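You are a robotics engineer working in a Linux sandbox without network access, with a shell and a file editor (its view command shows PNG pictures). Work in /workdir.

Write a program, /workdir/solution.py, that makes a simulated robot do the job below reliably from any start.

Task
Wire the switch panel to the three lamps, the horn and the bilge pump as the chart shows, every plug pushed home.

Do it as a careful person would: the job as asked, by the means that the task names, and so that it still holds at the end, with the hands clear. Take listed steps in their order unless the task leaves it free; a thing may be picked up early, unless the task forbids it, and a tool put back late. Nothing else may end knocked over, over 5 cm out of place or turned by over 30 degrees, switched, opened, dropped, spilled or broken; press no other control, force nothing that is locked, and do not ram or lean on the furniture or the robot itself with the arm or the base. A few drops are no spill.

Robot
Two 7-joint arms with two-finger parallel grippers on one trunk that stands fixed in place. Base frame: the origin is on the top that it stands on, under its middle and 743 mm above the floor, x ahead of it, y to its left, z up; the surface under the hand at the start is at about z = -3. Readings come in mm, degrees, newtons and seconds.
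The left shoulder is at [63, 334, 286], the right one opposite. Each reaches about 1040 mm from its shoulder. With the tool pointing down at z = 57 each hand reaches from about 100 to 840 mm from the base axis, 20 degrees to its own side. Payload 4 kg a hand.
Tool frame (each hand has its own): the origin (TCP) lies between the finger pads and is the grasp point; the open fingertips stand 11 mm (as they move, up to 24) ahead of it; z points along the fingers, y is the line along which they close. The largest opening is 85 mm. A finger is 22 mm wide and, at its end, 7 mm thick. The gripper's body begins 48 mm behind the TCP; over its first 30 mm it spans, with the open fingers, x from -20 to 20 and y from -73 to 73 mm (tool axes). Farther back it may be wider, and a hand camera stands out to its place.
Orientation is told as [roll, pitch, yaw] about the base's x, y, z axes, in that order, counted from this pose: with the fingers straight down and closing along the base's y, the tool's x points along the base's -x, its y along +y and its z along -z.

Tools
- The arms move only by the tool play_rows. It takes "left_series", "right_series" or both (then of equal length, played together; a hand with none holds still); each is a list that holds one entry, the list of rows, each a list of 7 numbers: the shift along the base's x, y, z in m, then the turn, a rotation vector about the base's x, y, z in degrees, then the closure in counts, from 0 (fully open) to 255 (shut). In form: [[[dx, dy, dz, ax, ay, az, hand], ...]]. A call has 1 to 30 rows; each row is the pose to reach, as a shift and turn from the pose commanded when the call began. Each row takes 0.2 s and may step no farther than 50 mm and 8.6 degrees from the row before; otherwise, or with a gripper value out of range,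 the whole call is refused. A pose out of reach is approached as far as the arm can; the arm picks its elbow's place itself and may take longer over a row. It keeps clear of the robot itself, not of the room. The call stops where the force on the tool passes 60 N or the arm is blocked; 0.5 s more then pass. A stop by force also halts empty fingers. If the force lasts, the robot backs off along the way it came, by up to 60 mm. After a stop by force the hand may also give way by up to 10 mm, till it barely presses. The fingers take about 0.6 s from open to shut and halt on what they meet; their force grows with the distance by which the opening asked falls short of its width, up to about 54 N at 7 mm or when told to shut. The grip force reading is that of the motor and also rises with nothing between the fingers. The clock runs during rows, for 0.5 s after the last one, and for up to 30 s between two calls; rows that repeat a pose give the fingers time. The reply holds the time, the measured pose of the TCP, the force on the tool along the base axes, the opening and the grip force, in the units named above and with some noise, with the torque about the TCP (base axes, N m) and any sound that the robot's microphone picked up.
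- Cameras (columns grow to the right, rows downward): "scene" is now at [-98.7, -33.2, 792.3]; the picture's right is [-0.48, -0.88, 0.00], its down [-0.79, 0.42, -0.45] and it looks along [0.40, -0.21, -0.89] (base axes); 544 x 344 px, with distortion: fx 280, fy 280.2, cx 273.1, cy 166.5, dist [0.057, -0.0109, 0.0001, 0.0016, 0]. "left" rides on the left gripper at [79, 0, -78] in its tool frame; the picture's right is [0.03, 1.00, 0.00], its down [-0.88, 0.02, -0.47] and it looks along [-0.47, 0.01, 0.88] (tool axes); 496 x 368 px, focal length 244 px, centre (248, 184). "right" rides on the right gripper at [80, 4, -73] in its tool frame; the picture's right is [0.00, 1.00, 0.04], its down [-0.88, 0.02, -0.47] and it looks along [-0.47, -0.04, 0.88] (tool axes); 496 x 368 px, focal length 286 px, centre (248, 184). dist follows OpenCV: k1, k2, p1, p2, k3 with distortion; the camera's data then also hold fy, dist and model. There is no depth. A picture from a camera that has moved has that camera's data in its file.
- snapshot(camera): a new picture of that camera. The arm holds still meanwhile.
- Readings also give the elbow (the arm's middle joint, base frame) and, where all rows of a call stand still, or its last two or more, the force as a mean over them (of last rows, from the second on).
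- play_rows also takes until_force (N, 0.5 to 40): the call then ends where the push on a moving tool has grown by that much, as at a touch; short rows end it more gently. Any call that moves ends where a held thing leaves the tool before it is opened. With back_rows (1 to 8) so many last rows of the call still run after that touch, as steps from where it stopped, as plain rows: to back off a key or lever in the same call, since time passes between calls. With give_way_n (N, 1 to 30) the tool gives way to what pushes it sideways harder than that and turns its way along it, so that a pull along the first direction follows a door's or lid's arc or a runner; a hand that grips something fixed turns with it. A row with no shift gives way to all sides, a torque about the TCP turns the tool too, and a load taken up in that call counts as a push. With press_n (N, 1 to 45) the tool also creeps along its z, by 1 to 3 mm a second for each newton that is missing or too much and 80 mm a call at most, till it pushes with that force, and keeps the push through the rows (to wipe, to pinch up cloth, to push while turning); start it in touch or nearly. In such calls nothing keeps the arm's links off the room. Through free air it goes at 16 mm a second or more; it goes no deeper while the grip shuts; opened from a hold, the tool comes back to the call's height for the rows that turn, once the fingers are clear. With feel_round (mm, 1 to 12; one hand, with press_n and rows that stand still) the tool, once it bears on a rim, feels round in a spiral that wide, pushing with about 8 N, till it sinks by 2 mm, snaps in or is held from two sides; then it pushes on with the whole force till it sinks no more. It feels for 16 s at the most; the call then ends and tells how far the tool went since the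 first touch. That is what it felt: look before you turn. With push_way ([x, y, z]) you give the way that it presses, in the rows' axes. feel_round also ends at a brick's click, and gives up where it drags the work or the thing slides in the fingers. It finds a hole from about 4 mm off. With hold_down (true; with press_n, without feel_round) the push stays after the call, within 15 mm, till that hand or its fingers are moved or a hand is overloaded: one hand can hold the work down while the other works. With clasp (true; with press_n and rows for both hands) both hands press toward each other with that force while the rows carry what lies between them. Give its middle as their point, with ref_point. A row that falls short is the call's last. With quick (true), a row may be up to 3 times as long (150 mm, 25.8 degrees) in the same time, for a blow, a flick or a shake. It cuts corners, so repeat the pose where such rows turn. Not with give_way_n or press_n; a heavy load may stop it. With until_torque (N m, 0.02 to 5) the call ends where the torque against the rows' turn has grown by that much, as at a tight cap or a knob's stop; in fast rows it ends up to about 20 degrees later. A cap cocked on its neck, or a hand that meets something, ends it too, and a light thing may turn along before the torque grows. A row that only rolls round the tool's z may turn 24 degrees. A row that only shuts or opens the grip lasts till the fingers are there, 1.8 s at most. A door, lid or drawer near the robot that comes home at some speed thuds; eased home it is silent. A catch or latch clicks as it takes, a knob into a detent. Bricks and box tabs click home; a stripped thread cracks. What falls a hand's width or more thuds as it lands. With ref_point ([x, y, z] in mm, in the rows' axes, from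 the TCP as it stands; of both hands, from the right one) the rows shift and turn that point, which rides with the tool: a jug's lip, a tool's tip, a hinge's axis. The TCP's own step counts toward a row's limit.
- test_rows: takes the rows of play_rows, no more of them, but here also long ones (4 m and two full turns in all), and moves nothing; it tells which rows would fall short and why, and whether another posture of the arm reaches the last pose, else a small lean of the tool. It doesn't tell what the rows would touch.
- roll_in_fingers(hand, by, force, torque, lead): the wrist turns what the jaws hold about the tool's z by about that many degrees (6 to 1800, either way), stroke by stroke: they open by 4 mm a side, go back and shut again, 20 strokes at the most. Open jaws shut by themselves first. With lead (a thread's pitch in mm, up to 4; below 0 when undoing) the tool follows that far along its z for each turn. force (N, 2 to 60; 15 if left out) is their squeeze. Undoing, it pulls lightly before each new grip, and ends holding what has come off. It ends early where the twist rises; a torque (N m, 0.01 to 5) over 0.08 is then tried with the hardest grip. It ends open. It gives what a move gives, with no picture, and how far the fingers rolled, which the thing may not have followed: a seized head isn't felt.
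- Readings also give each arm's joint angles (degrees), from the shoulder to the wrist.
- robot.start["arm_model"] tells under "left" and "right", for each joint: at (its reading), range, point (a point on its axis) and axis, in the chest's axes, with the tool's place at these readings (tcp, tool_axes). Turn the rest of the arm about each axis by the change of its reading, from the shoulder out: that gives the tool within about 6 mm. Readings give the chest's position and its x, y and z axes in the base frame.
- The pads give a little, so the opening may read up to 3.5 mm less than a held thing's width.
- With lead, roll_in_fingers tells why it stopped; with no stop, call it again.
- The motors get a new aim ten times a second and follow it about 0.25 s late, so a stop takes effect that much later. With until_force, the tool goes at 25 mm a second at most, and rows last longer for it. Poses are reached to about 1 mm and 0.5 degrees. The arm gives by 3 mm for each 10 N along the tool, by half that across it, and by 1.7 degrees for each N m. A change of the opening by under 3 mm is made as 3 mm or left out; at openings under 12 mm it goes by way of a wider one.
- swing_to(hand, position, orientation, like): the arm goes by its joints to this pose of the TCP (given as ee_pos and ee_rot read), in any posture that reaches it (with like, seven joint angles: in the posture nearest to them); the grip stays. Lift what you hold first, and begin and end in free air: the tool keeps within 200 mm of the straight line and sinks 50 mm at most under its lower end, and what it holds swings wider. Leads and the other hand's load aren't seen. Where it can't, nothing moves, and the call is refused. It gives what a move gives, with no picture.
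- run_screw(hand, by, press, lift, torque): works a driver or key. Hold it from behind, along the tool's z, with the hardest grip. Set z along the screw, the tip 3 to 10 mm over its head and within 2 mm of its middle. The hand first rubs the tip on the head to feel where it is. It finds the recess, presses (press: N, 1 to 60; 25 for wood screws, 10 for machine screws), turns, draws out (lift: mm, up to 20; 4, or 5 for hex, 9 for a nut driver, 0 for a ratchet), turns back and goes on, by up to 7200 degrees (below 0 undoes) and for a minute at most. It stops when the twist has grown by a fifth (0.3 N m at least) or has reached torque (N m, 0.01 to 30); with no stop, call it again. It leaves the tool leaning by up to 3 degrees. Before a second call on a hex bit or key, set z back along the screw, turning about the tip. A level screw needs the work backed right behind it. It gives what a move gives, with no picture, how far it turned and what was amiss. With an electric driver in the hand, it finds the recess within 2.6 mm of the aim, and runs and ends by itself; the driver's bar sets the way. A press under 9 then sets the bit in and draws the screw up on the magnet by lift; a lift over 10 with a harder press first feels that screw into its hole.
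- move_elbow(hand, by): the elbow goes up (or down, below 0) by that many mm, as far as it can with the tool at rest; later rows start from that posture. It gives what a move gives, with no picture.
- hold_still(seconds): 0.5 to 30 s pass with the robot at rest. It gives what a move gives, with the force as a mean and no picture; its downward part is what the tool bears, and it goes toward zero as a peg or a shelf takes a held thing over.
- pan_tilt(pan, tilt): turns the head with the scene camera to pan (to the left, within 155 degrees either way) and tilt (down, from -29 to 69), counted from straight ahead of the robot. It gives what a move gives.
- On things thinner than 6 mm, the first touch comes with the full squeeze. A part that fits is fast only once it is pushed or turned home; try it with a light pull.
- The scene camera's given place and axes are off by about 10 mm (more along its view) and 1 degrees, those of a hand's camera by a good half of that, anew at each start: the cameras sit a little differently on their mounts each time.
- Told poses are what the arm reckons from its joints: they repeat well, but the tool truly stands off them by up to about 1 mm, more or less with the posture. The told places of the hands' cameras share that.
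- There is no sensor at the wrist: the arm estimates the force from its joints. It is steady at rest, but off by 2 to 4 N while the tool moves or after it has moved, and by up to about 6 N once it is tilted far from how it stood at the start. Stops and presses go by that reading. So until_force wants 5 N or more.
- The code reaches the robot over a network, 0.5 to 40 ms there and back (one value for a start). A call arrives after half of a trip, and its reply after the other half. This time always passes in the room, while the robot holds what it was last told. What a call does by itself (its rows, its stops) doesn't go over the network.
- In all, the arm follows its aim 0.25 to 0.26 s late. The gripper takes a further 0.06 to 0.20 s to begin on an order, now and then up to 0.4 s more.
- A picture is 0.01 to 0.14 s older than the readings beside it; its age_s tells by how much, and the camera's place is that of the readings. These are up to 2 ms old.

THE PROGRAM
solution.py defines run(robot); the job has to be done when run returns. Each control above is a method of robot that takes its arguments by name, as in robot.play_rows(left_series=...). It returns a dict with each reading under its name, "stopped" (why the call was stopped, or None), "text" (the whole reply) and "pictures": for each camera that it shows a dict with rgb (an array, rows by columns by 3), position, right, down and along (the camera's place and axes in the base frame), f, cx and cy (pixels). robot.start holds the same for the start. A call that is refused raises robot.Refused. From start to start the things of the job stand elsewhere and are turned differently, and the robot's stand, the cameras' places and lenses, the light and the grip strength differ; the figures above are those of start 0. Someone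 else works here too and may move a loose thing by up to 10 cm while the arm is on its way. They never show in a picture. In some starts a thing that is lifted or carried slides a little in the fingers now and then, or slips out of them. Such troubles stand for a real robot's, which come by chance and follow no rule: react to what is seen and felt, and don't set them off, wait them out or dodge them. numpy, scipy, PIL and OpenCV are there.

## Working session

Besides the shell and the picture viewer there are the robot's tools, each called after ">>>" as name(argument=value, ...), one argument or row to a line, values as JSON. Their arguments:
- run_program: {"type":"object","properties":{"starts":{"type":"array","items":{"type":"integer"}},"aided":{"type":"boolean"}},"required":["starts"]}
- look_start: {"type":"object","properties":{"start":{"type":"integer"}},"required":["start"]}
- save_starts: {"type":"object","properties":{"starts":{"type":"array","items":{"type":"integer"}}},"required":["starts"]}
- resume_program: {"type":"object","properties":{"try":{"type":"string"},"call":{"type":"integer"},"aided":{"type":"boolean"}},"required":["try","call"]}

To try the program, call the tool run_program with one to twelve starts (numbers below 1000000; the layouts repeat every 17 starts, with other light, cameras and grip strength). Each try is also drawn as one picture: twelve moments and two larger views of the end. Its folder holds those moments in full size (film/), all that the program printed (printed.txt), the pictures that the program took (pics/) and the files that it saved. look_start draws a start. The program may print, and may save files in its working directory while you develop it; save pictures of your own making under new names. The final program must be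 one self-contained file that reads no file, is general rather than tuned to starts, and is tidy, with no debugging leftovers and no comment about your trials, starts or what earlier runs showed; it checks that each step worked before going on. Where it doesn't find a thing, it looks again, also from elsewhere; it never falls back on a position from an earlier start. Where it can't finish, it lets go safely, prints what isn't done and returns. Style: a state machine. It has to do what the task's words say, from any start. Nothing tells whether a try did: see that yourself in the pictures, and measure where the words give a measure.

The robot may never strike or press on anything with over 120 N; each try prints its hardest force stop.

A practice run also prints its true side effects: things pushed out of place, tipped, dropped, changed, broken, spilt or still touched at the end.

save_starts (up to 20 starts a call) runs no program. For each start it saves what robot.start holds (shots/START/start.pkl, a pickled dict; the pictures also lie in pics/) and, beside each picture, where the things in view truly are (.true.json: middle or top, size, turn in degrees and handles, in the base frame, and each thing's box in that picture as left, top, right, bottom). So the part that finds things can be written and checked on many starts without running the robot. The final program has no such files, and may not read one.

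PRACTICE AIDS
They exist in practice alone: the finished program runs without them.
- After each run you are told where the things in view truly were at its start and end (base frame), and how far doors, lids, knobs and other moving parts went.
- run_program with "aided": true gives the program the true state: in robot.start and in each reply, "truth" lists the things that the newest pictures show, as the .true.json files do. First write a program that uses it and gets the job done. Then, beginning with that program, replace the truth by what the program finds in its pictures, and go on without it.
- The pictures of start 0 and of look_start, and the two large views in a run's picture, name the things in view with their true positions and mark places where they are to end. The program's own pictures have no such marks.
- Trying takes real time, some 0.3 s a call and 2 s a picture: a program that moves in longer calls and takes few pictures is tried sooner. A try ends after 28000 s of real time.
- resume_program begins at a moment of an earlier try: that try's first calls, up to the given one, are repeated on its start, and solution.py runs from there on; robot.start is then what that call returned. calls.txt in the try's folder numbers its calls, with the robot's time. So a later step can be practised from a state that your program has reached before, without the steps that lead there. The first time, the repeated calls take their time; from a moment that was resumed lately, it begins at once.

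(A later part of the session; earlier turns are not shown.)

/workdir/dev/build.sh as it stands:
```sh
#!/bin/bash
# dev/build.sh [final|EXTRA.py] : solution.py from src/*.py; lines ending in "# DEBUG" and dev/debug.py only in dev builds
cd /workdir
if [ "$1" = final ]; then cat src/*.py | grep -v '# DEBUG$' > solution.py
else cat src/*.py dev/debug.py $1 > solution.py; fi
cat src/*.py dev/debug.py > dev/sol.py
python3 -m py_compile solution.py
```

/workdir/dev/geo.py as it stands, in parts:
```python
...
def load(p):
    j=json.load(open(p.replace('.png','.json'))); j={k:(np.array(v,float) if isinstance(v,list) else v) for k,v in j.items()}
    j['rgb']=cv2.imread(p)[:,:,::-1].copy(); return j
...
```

>>> resume_program(
  try="049_start72351",
  call=248,
)

```text
start 72351: the program ran to its end; ended at 410 s after 2 calls; force stops 1, the hardest at 73 N; side effects: wire brown lead is still touched; picture: runs/052_start72351/film.png
truly, at the start (base frame, mm): red lead middle [198.0, 122.0, -4.0]; red plug middle [300.0, 146.0, -1.0], turned -89.0 degrees; red plug middle [298.0, 101.0, -1.0], turned -88.0 degrees; yellow lead middle [246.0, 268.0, -5.0]; yellow plug middle [361.0, 263.0, -1.0], turned -111.0 degrees; yellow plug middle [324.0, 209.0, -1.0], turned -103.0 degrees; white lead middle [158.0, -160.0, -5.0]; white plug middle [254.0, -148.0, -1.0], turned -108.0 degrees; white plug middle [256.0, -190.0, -1.0], turned -107.0 degrees; brown lead middle [196.0, -227.0, -3.0]; brown plug middle [311.0, -255.0, -1.0], turned -113.0 degrees; brown plug middle [267.0, -274.0, -1.0], turned -101.0 degrees; green lead middle [219.0, 56.0, -5.0]; green plug middle [346.0, 75.0, -1.0], turned -104.0 degrees; green plug middle [269.0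, -50.0, -1.0], turned -141.0 degrees; wiring chart middle [624.0, -26.0, 139.0], turned -101.0 degrees
truly, at the end (base frame, mm): red lead middle [201.0, 89.0, -5.0]; red plug middle [299.0, 145.0, -1.0], turned -77.0 degrees; red plug middle [297.0, 88.0, -1.0], turned -65.0 degrees; yellow lead middle [246.0, 268.0, -5.0]; yellow plug middle [361.0, 263.0, -1.0], turned -111.0 degrees; yellow plug middle [324.0, 209.0, -1.0], turned -103.0 degrees; white lead middle [61.0, -101.0, -5.0]; white plug middle [173.0, -81.0, -1.0], turned -94.0 degrees; white plug middle [147.0, -143.0, -1.0], turned -111.0 degrees; brown lead middle [259.0, -159.0, 13.0]; brown plug middle [341.0, -243.0, 28.0], turned -99.0 degrees; green lead middle [223.0, -259.0, 3.0]; green plug middle [287.0, -120.0, -1.0], turned -42.0 degrees; green plug middle [327.0, -337.0, 28.0], turned -99.0 degrees; wiring chart middle [624.0, -26.0, 139.0], turned -101.0 degrees
stopped in row 1 (right hand): the force on the tool passed its limit at 73 N (the readings are from after the stop); the commanded pose is now the measured one [('left_ee_pos', [338.1, 524.6, 349.9]), ('left_ee_rot', [0.1, 0.0, 0.3]), ('left_contact_force', [-0.4, -0.3, -0.7]), ('left_finger_gap', 85.1), ('right_ee_pos', [261.8, -106.4, 38.6]), ('right_ee_rot', [-0.9, -0.5, 53.0]), ('right_contact_force', [1.0, 0.3, 6.3]), ('right_finger_gap', 2.1)]
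```

```bash
cd /workdir && dev/build.sh final; ls runs/$(ls runs | tail -1)/pics
```

```text
288_left.json
288_left.png
289_right.json
289_right.png
```

```bash
cd /workdir && python3 - <<'EOF'
import glob,json
from PIL import Image
fs=sorted(glob.glob('runs/049_start72351/pics/*.png'),key=lambda f:int(f.split('/')[-1].split('_')[0]))
f=[f for f in fs if int(f.split('/')[-1].split('_')[0])<288][-1]; print(f,json.load(open(f[:-4]+'.json'))['position'],json.load(open('runs/052_start72351/pics/289_right.json'))['position'])
W=Image.new('RGB',(992,368)); W.paste(Image.open(f),(0,0)); W.paste(Image.open('runs/052_start72351/pics/289_right.png'),(496,0)); W.save('view/last.png')
EOF
```

```text
runs/049_start72351/pics/282_right.png [212.3, -165.9, 158.7] [211.6, -166.8, 111.5]
```

View /workdir/view/last.png

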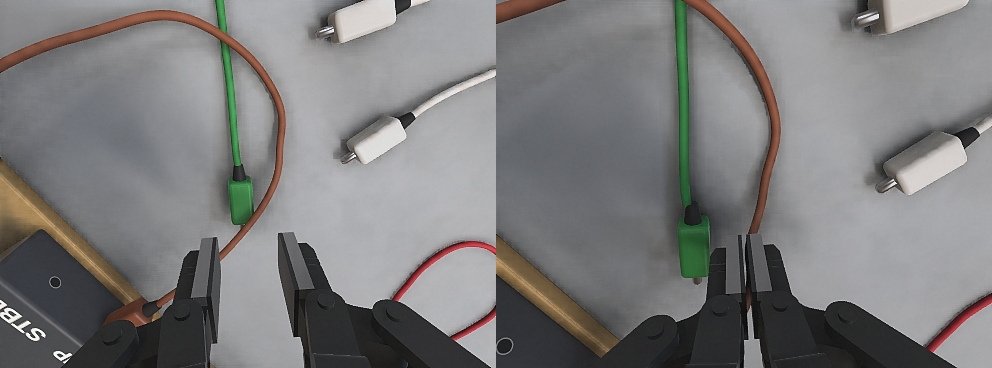

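```bash
cd /workdir; cat > solution.py <<'EOF'
import re
def run(robot):
    print(robot.start['right_ee_pos'], robot.start['right_finger_gap'])
    z0 = robot.start['right_ee_pos'][2]
    def grip(c, dz=0.0):
        return robot.play_rows(right_series=[[[0, 0, dz / 1000, 0, 0, 0, c]] * 2])
    for c in (249, 249, 249, 252, 252, 252, 255, 255, 255, 249, 252, 255, 249, 252, 255):
        r = grip(c); m = re.search(r'at (\d+) N', r['stopped'] or '')
        print(c, r['right_finger_gap'], r['right_grip_force'], m and m[1], end=' | ')
        r = grip(192); grip(192, z0 - r['right_ee_pos'][2])
EOF
```

```text
(no output)
```

>>> resume_program(
  try="049_start72351",
  call=247,
)

```text
start 72351: the program ran to its end; ended at 461 s after 45 calls; force stops 1, the hardest at 184 N; side effects: wire brown lead is still touched; picture: runs/053_start72351/film.png
truly, at the start (base frame, mm): red lead middle [198.0, 122.0, -4.0]; red plug middle [300.0, 146.0, -1.0], turned -89.0 degrees; red plug middle [298.0, 101.0, -1.0], turned -88.0 degrees; yellow lead middle [246.0, 268.0, -5.0]; yellow plug middle [361.0, 263.0, -1.0], turned -111.0 degrees; yellow plug middle [324.0, 209.0, -1.0], turned -103.0 degrees; white lead middle [158.0, -160.0, -5.0]; white plug middle [254.0, -148.0, -1.0], turned -108.0 degrees; white plug middle [256.0, -190.0, -1.0], turned -107.0 degrees; brown lead middle [196.0, -227.0, -3.0]; brown plug middle [311.0, -255.0, -1.0], turned -113.0 degrees; brown plug middle [267.0, -274.0, -1.0], turned -101.0 degrees; green lead middle [219.0, 56.0, -5.0]; green plug middle [346.0, 75.0, -1.0], turned -104.0 degrees; green plug middle [269.0, -50.0, -1.0], turned -141.0 degrees; wiring chart middle [624.0, -26.0, 139.0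], turned -101.0 degrees
truly, at the end (base frame, mm): red lead middle [201.0, 89.0, -5.0]; red plug middle [299.0, 145.0, -1.0], turned -77.0 degrees; red plug middle [297.0, 88.0, -1.0], turned -65.0 degrees; yellow lead middle [246.0, 268.0, -5.0]; yellow plug middle [361.0, 263.0, -1.0], turned -111.0 degrees; yellow plug middle [324.0, 209.0, -1.0], turned -103.0 degrees; white lead middle [61.0, -101.0, -5.0]; white plug middle [173.0, -81.0, -1.0], turned -94.0 degrees; white plug middle [147.0, -143.0, -1.0], turned -111.0 degrees; brown lead middle [256.0, -159.0, 10.0]; brown plug middle [341.0, -243.0, 28.0], turned -99.0 degrees; green lead middle [223.0, -259.0, 2.0]; green plug middle [287.0, -122.0, -1.0], turned -43.0 degrees; green plug middle [327.0, -337.0, 28.0], turned -99.0 degrees; wiring chart middle [624.0, -26.0, 139.0], turned -101.0 degrees
[259.8, -105.2, 22.7] 27.2
249 2.9 39.1 184 | 249 3.6 16.3 None | 249 2.5 83.1 None | 252 2.5 82.5 None | 252 2.5 83.2 None | 252 2.5 82.6 None | 255 2.5 82.9 None | 255 2.5 82.8 None | 255 2.5 83.0 None | 249 3.6 14.9 None | 252 2.5 82.8 None | 255 2.5 82.9 None | 249 3.6 19.4 None | 252 2.5 82.4 None | 255 2.5 82.7 None |
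```

```bash
cd /workdir && dev/build.sh final; cat runs/0[234]*/log.txt | grep -c ' MOVE.* w7 '; for f in $(grep -l 'passed its limit' runs/0[2-4]*/log.txt); do echo $f $(grep -E 'MOVE|^[A-Z_]+$|passed its limit' $f | grep -B3 'passed its limit' | sed -E 's/.* (w[0-9]+) a.*/\1/; s/.* g ([0-9.]+) .*limit at ([0-9]+) N.*/g\1 \2N;/'); done
```

```text
163
runs/027_start119065/log.txt w16 GRASP CARRY g18.2 60N;
runs/038_start69825/log.txt CARRY RECOVER LAY_DOWN g15.9 108N;
runs/044_start620808/log.txt w15 GRASP CARRY g14.8 60N;
```

```bash
cd /workdir && wc -l src/* && cat src/60_plan*
```

```text
   23 src/00_head.py
  133 src/10_geometry.py
  394 src/20_arm.py
  112 src/30_board.py
   83 src/35_sockets.py
  107 src/40_chart.py
  214 src/50_leads.py
  425 src/60_plan.py
  428 src/70_job.py
 1919 total


# ---------------------------------------------------------------------------- planning

CORD_LENGTH, CORD_WIDTH = 330.0, 2 * CORD_RADIUS + 2
GRIP_DEPTH, HOVER = 18.5, 58.0
SETTLING = (-1.0, 0.0, 0.7)  # How a plug shifts as the pads close on it, in tool axes.
LOOP_MARGIN = 30.0  # A plug this far from a wired lead's loop lies free.
# Places of the fingers along a plug: those that leave its front free to go home, and those that only move it.
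FIRM_OFFSETS, LOOSE_OFFSETS = (-4.0, 0.0, -8.0, -12.0), (-4.0, 2.0, 8.0, 14.0, -10.0, -15.0, -19.0)
LEANS = sorted(itertools.product(range(-32, 33, 4), (0, -5, 5, -10, 10, -20, 20, -30, 30)),
               key=lambda lean: np.hypot(1.5 * lean[0], lean[1]))


@dataclass
class Grip:
    """A way to take a plug, or a piece of cord given in the form of a plug."""
    arm: Arm
    plug: Plug
    pose: Pose
    gap: float
    cost: float
    width: float

    @property
    def on_cord(self):
        return self.width == CORD_WIDTH

    @property
    def hold(self):
        return (self.plug.position - self.pose.position) @ self.pose.axes * (1, 0, 1)


@dataclass
class Move:
    """What to do next: a grip, and the socket to take the plug to or else the place to lift or drag it to."""
    cost: float
    grip: Grip
    socket: int = None
    place: Plug = None
    dragged: bool = False


def distance_to(points, places):
    """How far each place is from the nearest of the points, as seen from above."""
    return cKDTree(points[:, :2]).query(places[..., :2])[0]


def gripper_points(pose, gap):
    """Points along the edges of the gripper's solids."""
    solids = np.array(gripper_solids(pose.position, pose.axes, gap))
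    shares = np.linspace(0, 1, 8)[:, None, None, None]
    return np.vstack([solids[0], (solids[1:, :4] * shares + solids[1:, 4:] * (1 - shares)).reshape(-1, 3)])


def meets_board(board, pose, gap, filled=()):
    """Whether the gripper would touch the board or the plugs in the `filled` sockets."""
    x, y, z = board.local(gripper_points(pose, gap)).T
    steps = ((PLANK[0][0] - 1.5, PLANK[2][1] + 2), (-1.5, BLOCK_TOP * board.scale + 3), (36, 122))
    beside = (y > PLANK[1][0]) & (y < PLANK[1][1])
    at_plug = (np.abs(y[:, None] - board.socket_ys()[list(filled)]) < 14).any(axis=1)
    return any((beside & (x > front) & (z < top)).any() for front, top in steps) or (
        at_plug & (x > -42) & (z < SOCKET_HEIGHT + 12)).any()


def carrying(plug, hold, roll, pitch):
    """The tool's pose that puts a held plug here; `hold` is the plug's middle in the tool frame."""
    return Pose(plug.position - tool_axes(plug.heading, roll, pitch) @ hold, plug.heading, roll, pitch)


def roll_at(arm, board, plug, hold, pitch):
    """The least roll with which the arm brings a held plug to this place, or None."""
    for roll in sorted(range(-48, 49, 3), key=abs):
        pose = carrying(plug, hold, roll, pitch)
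        if all(arm.reaches(pose.shifted(by * along(plug.heading))) for by in (6, -22)):
            return None if meets_board(board, pose, 26.0) else roll
    return None


class Planner:
    """Chooses the next move from a survey, avoiding grips like those that were `tried` before or got `snagged`."""

    def __init__(self, survey, arms, wiring, filled, tried, snagged):
        self.survey, self.board, self.arms = survey, survey.board, arms
        self.wiring, self.filled, self.tried, self.snagged = wiring, filled, tried, snagged
        self.cords = {colour: self.cord_points(colour, (3, 11, 19, 27, 35)) for colour in COLOURS}
        self.ends = survey.plugs + [end for colour in COLOURS for end in self.hidden_end(colour)]

    def count(self, colour):
        """How many of a lead's plugs are home."""
        return list(self.filled.values()).count(colour)

    def outside_loop(self, colour, points):
        """How far points lie outside the patch of table that a lead hangs over once it is wired."""
        ends = self.board.socket_ys()[list(self.wiring[colour])]
        sag = 0.4 * np.sqrt(max(CORD_LENGTH ** 2 - np.ptp(ends) ** 2, 0))
        x, y, _ = np.moveaxis(self.board.local(points), -1, 0)
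        return np.maximum(BOOT_END - BODY_END - sag - x, np.abs(y - ends.mean()) - np.ptp(ends) / 2)

    def seated(self, colour):
        return [seat(self.board, colour, socket) for socket in self.wiring[colour] if socket in self.filled]

    def cord_points(self, colour, heights):
        points = np.vstack([grid[self.survey.agreed(colour, grid) > 0.6] for grid in map(self.survey.layer, heights)])
        return points[self.board.local(points)[:, 0] < PLANK[0][0] - 8]

    def known(self, colour):
        return [plug for plug in self.survey.plugs if plug.colour == colour] + self.seated(colour)

    def along_cord(self, plug):
        """Points of a plug's cord, and how far along the cord each lies from the plug."""
        points = self.cord_points(plug.colour, (CORD_RADIUS, 8, 14, 20, 27, 35))
        for known in self.known(plug.colour):
            points = points[np.linalg.norm((points - known.position)[:, :2], axis=1) > -BOOT_END]
        points = np.vstack([plug.boot, points[::1 + len(points) // 1500]])
        hops = distance_matrix(points[:, :2], points[:, :2]) + 0.01
        ways = csgraph.dijkstra(hops * (1 + 2 * ramp(hops, 8, 30)), indices=0)
        return points[1:], ways[1:]

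    def hidden_end(self, colour):
        """The likeliest place of a plug that is not seen, if any: where its colour lies thick at the cord's far end."""
        known = self.known(colour)
        if len(known) == 2:
< truncated lines 195-261 >
... for distance, by in distances)
                + sum(3 if grip is latest else 1 for grip in snags))

    def best_grip(self, arm, plug, width, offsets, obstacles, suits=lambda pitch: True):
        """The grip with the least lean that the arm reaches and whose pitch suits what is to follow."""
        def free(lean):
            poses = [carrying(plug, (offset, 0, GRIP_DEPTH + 2), *lean) for offset in (min(offsets), max(offsets))]
            return any(arm.reaches(pose) and not meets_board(self.board, pose, width + 5) for pose in poses)

        leans = (lean for lean in LEANS if suits(lean[1]) and free(lean))
        grips = (self.placement(arm, plug, width, offsets, lean, obstacles) for lean in itertools.islice(leans, 3))
        return min(filter(None, grips), key=lambda grip: grip.cost, default=None)

    def blockers(self, socket, plug):
        """The other loose plugs that lie under a socket's plug."""
        place = (-25, self.board.socket_ys()[socket])
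        return [other for other in self.survey.plugs
                if other is not plug and (np.abs(self.board.local(other.position)[:2] - place) < (40, 34)).all()]

    def in_the_way(self, colour):
        """The loose plugs that a lead would bury if it were wired now."""
        return [end for end in self.ends
                if end.colour != colour and self.outside_loop(colour, end.position) < LOOP_MARGIN]

    def loops_round(self, plug):
        """The wired leads whose loops enclose a plug or piece of cord, but for those that its lead was laid over."""
        order = list(self.filled.values())
        later = order[order.index(plug.colour):] if plug.colour in order else order
        cords = {colour: self.board.local(self.cords[colour]) - self.board.local(plug.position) for colour in later
                 if self.count(colour) == 2 and self.outside_loop(colour, plug.position) < LOOP_MARGIN}
        return {colour for colour, cord in cords.items() if ((cord[:, 0] < 0) & (np.abs(cord[:, 1]) < 6)).sum() > 3}

    def spans(self, colour, socket):
        """Whether a socket lies between the two sockets of a lead."""
        ys = self.board.socket_ys()
        return np.prod(ys[list(self.wiring[colour])] - ys[socket]) < 0

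    def fenced_in(self, plug):
        """Whether a plug lies under a wired lead's loop which it or its twin has yet to leave."""
        sockets = set(self.wiring[plug.colour]) - set(self.filled)
        return not all(self.spans(colour, socket) for colour in self.loops_round(plug) for socket in sockets)

    def buried(self, plug):
        return self.covered(plug) or self.fenced_in(plug)

    def order_cost(self, plug, socket):
        """How much it hinders the rest of the job to take this plug to this socket now."""
        ys = self.board.socket_ys()
        other_socket = sum(self.wiring[plug.colour]) - socket
        for place, cost in ((socket, -12.0), (other_socket, np.inf)):
            if sits_in(self.board, plug, place):
                return cost
        cost = 8.0 * len(self.blockers(socket, plug)) + 6.0 * self.fenced_in(plug) + 20.0 * self.covered(plug)
        if other_socket in self.filled:
            return cost - 6
        twin = next((end for end in self.ends if end.colour == plug.colour and end is not plug), None)
        if twin is None or self.buried(twin) or self.fenced_in(plug):
            cost += 12.0
        if twin:
            # The cord must not cross itself, and the twin must not end up under this plug.
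            side = np.sign(ys[socket] - ys[other_socket])
            ahead = plug.frame[:, 0] + twin.frame[:, 0] + 0.5 * along(self.board.heading)
            cost += 5.0 * ramp(np.cross(ahead, plug.position - twin.position)[2] * side, 20, -20)
            cost += 5.0 * ramp((ys[socket] - self.board.local(twin.position)[1]) * side, 130, 20)
        crossed = sum((self.outside_loop(plug.colour, cord) < 0).sum() > 20
                      for colour, cord in self.cords.items() if colour != plug.colour and not self.count(colour))
        return cost + crossed + 9.0 * len(self.in_the_way(plug.colour))

    def wiring_moves(self, plug, obstacles):
        width, hold = 2 * BODY_HALF * self.board.scale, (FIRM_OFFSETS[0], 0, GRIP_DEPTH)
        for socket, arm in itertools.product(set(self.wiring[plug.colour]) - set(self.filled), self.arms):
            target = seat(self.board, plug.colour, socket)
            rolls = functools.cache(functools.partial(roll_at, arm, self.board, target, hold))
            grip = self.best_grip(arm, plug, width, FIRM_OFFSETS, obstacles, lambda pitch: rolls(pitch) is not None)
            if grip and abs(grip.pose.roll) <= 16:
                roll = roll_at(arm, self.board, target, grip.hold + SETTLING, grip.pose.pitch - plug.pitch)
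                if roll is not None:
                    yield Move(grip.cost + abs(roll) / 25 + self.order_cost(plug, socket), grip, socket)

    def taken(self):
        """The points of the table that are under a lead or out of sight."""
        grid = self.survey.layer(5.0)
        return grid[np.max([self.survey.agreed("taken", grid + z * UP, 1.0) for z in (-2, 5, 15, 25)], axis=0) > 0.6]

    def place_costs(self, plug, places):
        """How badly each place suits for leaving a plug: it should be near, free and clear of the others' loops."""
        cord, ways = self.along_cord(plug)
        half = np.vstack([cord[ways < CORD_LENGTH / 2], plug.surface()])
        twins = [twin for twin in self.known(plug.colour) if np.linalg.norm(twin.position - plug.position) > 10]
        own = np.vstack([half, cord] + [twin.surface() for twin in twins])
        others, staying = (self.taken[distance_to(points, self.taken) > 9] for points in (own, half))
        shifts, depth = places - plug.position, -self.board.local(places)[:, 0]
        way = np.linalg.norm(shifts @ turn("z", self.board.heading) * (1, 1.6, 0), axis=1)
        crossings = (distance_to(others, half[::1 + len(half) // 40, None] + shifts) < 9).mean(axis=0)
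        costs = (way / 120 + 4 * (way < 35) + 8 * ramp(depth, 130, 55) + 2 * ramp(depth, 220, 320)
                 + 5 * ramp(distance_to(staying, places), 32, 12) + 1.5 * ramp(crossings, 0, 0.1))
        for colour in set(COLOURS) - {plug.colour}:
            costs += (5 + self.count(colour)) * ramp(self.outside_loop(colour, places), 2 * LOOP_MARGIN, LOOP_MARGIN)
        for twin in twins:
            away = plug.frame[:, 1] * np.sign((plug.position - twin.position) @ plug.frame[:, 1])
            costs += 2 * ramp((places - twin.position) @ away, 60, 0) * (self.count(plug.colour) == 0)
            costs += 8 * ramp(np.linalg.norm(places - twin.boot, axis=1), CORD_LENGTH - 90, CORD_LENGTH - 40)
        return costs

    def setting_aside(self, grip):
        """The move that leaves a gripped plug where it can be taken again with ease, or None."""
        places = self.survey.layer(BODY_HALF * self.board.scale, 8.0).reshape(-1, 3)
        costs = self.place_costs(grip.plug, places)
        headings = self.board.heading + np.arange(-45.0, 46.0, 15.0)
        costs = costs[:, None] + np.abs(wrap(headings - grip.plug.heading)) / 90
        for best, turned in zip(*np.unravel_index(np.argsort(costs, axis=None)[:4000], costs.shape)):
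            place = Plug(grip.plug.colour, places[best], headings[turned])
            pose = carrying(place, grip.hold, 0, grip.pose.pitch - grip.plug.pitch)
            if all(map(grip.arm.reaches, [pose] + [Pose(pose.position, pose.heading + by) for by in (-12, 12)])):
                return Move(costs[best, turned], grip, place=place)
        return None

    def shifting_moves(self, plug, obstacles, cost):
        for arm in self.arms:
            grip = self.best_grip(arm, plug, 2 * BODY_HALF * self.board.scale, LOOSE_OFFSETS, obstacles)
            move = grip and self.setting_aside(grip)
            if move:
                yield replace(move, cost=cost + 0.7 * grip.cost + 0.5 * (move.cost - 1.5))

    def cord_pieces(self, end):
        """Straight pieces of the cord of a lead's end, each with its distance along the cord from that end."""
        points, ways = self.along_cord(end)
        usable = np.linalg.norm((points - end.position)[:, :2], axis=1) > 28
        for twin in self.seated(end.colour):
            usable &= np.linalg.norm(points - twin.position, axis=1) > 70 + 3 * self.board.local(points)[:, 2]
        points, ways = points[usable], ways[usable]
        tried = []
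        for index in np.argsort(ways):
            point = points[index]
            if len(tried) == 24:
                break
            if any(np.linalg.norm((point - place)[:2]) < 14 for place in tried):
                continue
            tried.append(point)
            near = points[np.linalg.norm((points - point)[:, :2], axis=1) < 14]
            middle = near.mean(axis=0)
            if len(near) >= 8 and np.linalg.norm((middle - point)[:2]) < 4:
                line = np.linalg.svd((near - middle)[:, :2])[2][0]
                heading = self.board.heading + float(wrap(2 * (heading_of(line) - self.board.heading))) / 2
                middle[2] = max(middle[2] - 8, self.board.origin[2] + CORD_RADIUS)
                yield Plug(end.colour, middle, heading), ways[index]

    def tugging_moves(self, end, cost):
        """Moves that draw a lead's end away from where it is hemmed in or hidden, by a free piece of its cord."""
        others = [points for colour, points in self.cords.items() if colour != end.colour and self.count(colour)]
        others = np.vstack(others + [self.board.origin])
        lengths = np.arange(10.0, 151.0, 5.0)
        wanted = np.clip(self.board.local(end.position)[0] + 200, 50, lengths[-1])
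        for piece, way in self.cord_pieces(end):
            paths = piece.position + turn("z", np.arange(0, 360, 20))[:, None, :, 0] * lengths[:, None]
            depth = -self.board.local(paths)[..., 0]
            free = (distance_to(others, paths) > 19) & (depth > 55) & (depth < 320)
            for twin in self.seated(end.colour):
                slack = max(0.8 * (CORD_LENGTH - way), np.linalg.norm(piece.position - twin.boot))
                free &= np.linalg.norm(paths - twin.boot, axis=-1) < slack
            drawn = np.linalg.norm(paths - end.boot, axis=-1) - np.linalg.norm(piece.position - end.boot)
            gains = np.cumprod(free, axis=1) * (drawn + depth - depth[:, 0].mean()) / 2
            gains = (np.minimum(gains, wanted) - 0.05 * lengths).ravel()
            if gains.max() < 20:
                continue
            places = paths.reshape(-1, 3)
            obstacles = self.obstacles(piece, CORD_WIDTH)
            effort = cost + way / 100 + 8 * bool(self.loops_round(piece))
            for arm in self.arms:
                grip = self.best_grip(arm, piece, CORD_WIDTH, (0.0,), obstacles)
                for index in np.argsort(-gains)[:(gains >= 20).sum()] if grip else ():
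                    if arm.reaches(grip.pose.shifted(places[index] - piece.position)):
                        yield Move(effort + grip.cost + 2 * (1 - gains[index] / wanted), grip,
                                   place=replace(piece, position=places[index]), dragged=True)
                        break

    def fetching_moves(self, end, cost):
        """Moves that lift a lead's end by its cord to a free place well within reach."""
        places = self.survey.layer(BODY_HALF * self.board.scale, 8.0).reshape(-1, 3)
        shifts = (places - end.position) * (1, 1, 0)
        costs = (self.place_costs(end, places) + 4 * ramp(np.linalg.norm(shifts, axis=1), 90, 40)
                 + 4 * ramp(distance_to(POSTS, places), 200, 140))
        for piece, way in self.cord_pieces(end):
            obstacles = self.obstacles(piece, CORD_WIDTH)
            effort = cost + way / 50 + 8 * bool(self.loops_round(piece))
            for arm in self.arms:
                grip = self.best_grip(arm, piece, CORD_WIDTH, (0.0,), obstacles)
                for index in np.argsort(costs)[:1000] if grip else ():
                    place = replace(piece, position=piece.position + shifts[index])
                    if arm.reaches(carrying(place, grip.hold, 0, grip.pose.pitch)):
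                        yield Move(effort + grip.cost + 0.5 * (costs[index] - 1.5), grip, place=place)
                        break

    def unplugging_moves(self, colour, cost):
        """Moves that take a half-wired lead off the board again, so that it can be freed."""
        width, hold = 2 * BODY_HALF * self.board.scale, np.array([FIRM_OFFSETS[0], 0, GRIP_DEPTH])
        for plug, arm in itertools.product(self.seated(colour), self.arms):
            roll = roll_at(arm, self.board, plug, hold, 0)
            if roll is not None:
                grip = Grip(arm, plug, carrying(plug, hold, roll, 0), width + 12, 0.0, width)
                move = self.setting_aside(grip)
                if move:
                    record = self.bad_record(arm, grip.pose.position, colour, width)
                    yield replace(move, cost=cost + abs(roll) / 25 + record / 2)

    def next_move(self, active):
        """The cheapest move; changing from the `active` arm costs a little."""
        moves, to_clear = [], []
        obstacles = {id(plug): self.obstacles(plug, 2 * BODY_HALF * self.board.scale) for plug in self.survey.plugs}
        for plug in self.ends:
            begun = self.count(plug.colour) > 0
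            direct = list(self.wiring_moves(plug, obstacles[id(plug)])) if plug.likeness else []
            moves += direct
            if self.buried(plug) or min((move.grip.cost for move in direct), default=np.inf) > 3:
                to_clear.append((-2.5 if begun else 3.5, plug))
            elif begun:
                to_clear += [(-2.5, other) for other in self.blockers(direct[0].socket, plug)]
            else:
                others = self.in_the_way(plug.colour)
                to_clear += [(2.0 + len(others), other) for other in others]
        cleared = set()
        for cost, plug in sorted(to_clear, key=lambda entry: entry[0]):
            cost += 0.5 * max(sum(grip.plug.colour == plug.colour for grip in self.tried) - 2, 0)
            if id(plug) not in cleared and all(cost < move.cost for move in moves):
                cleared.add(id(plug))
                if not self.buried(plug):
                    moves += self.shifting_moves(plug, obstacles[id(plug)], cost)
                if all(cost + 1.5 < move.cost for move in moves):
                    moves += self.tugging_moves(plug, cost + 0.5)
                    moves += self.unplugging_moves(plug.colour, cost + 8.0)
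                cost += 4.0 + 6.0 * self.buried(plug)
                if all(cost + 1.5 < move.cost for move in moves):
                    moves += self.fetching_moves(plug, cost)
        log_moves(self, moves)  # DEBUG
        return min(moves, key=lambda move: move.cost + 0.15 * (move.grip.arm is not active), default=None)
```

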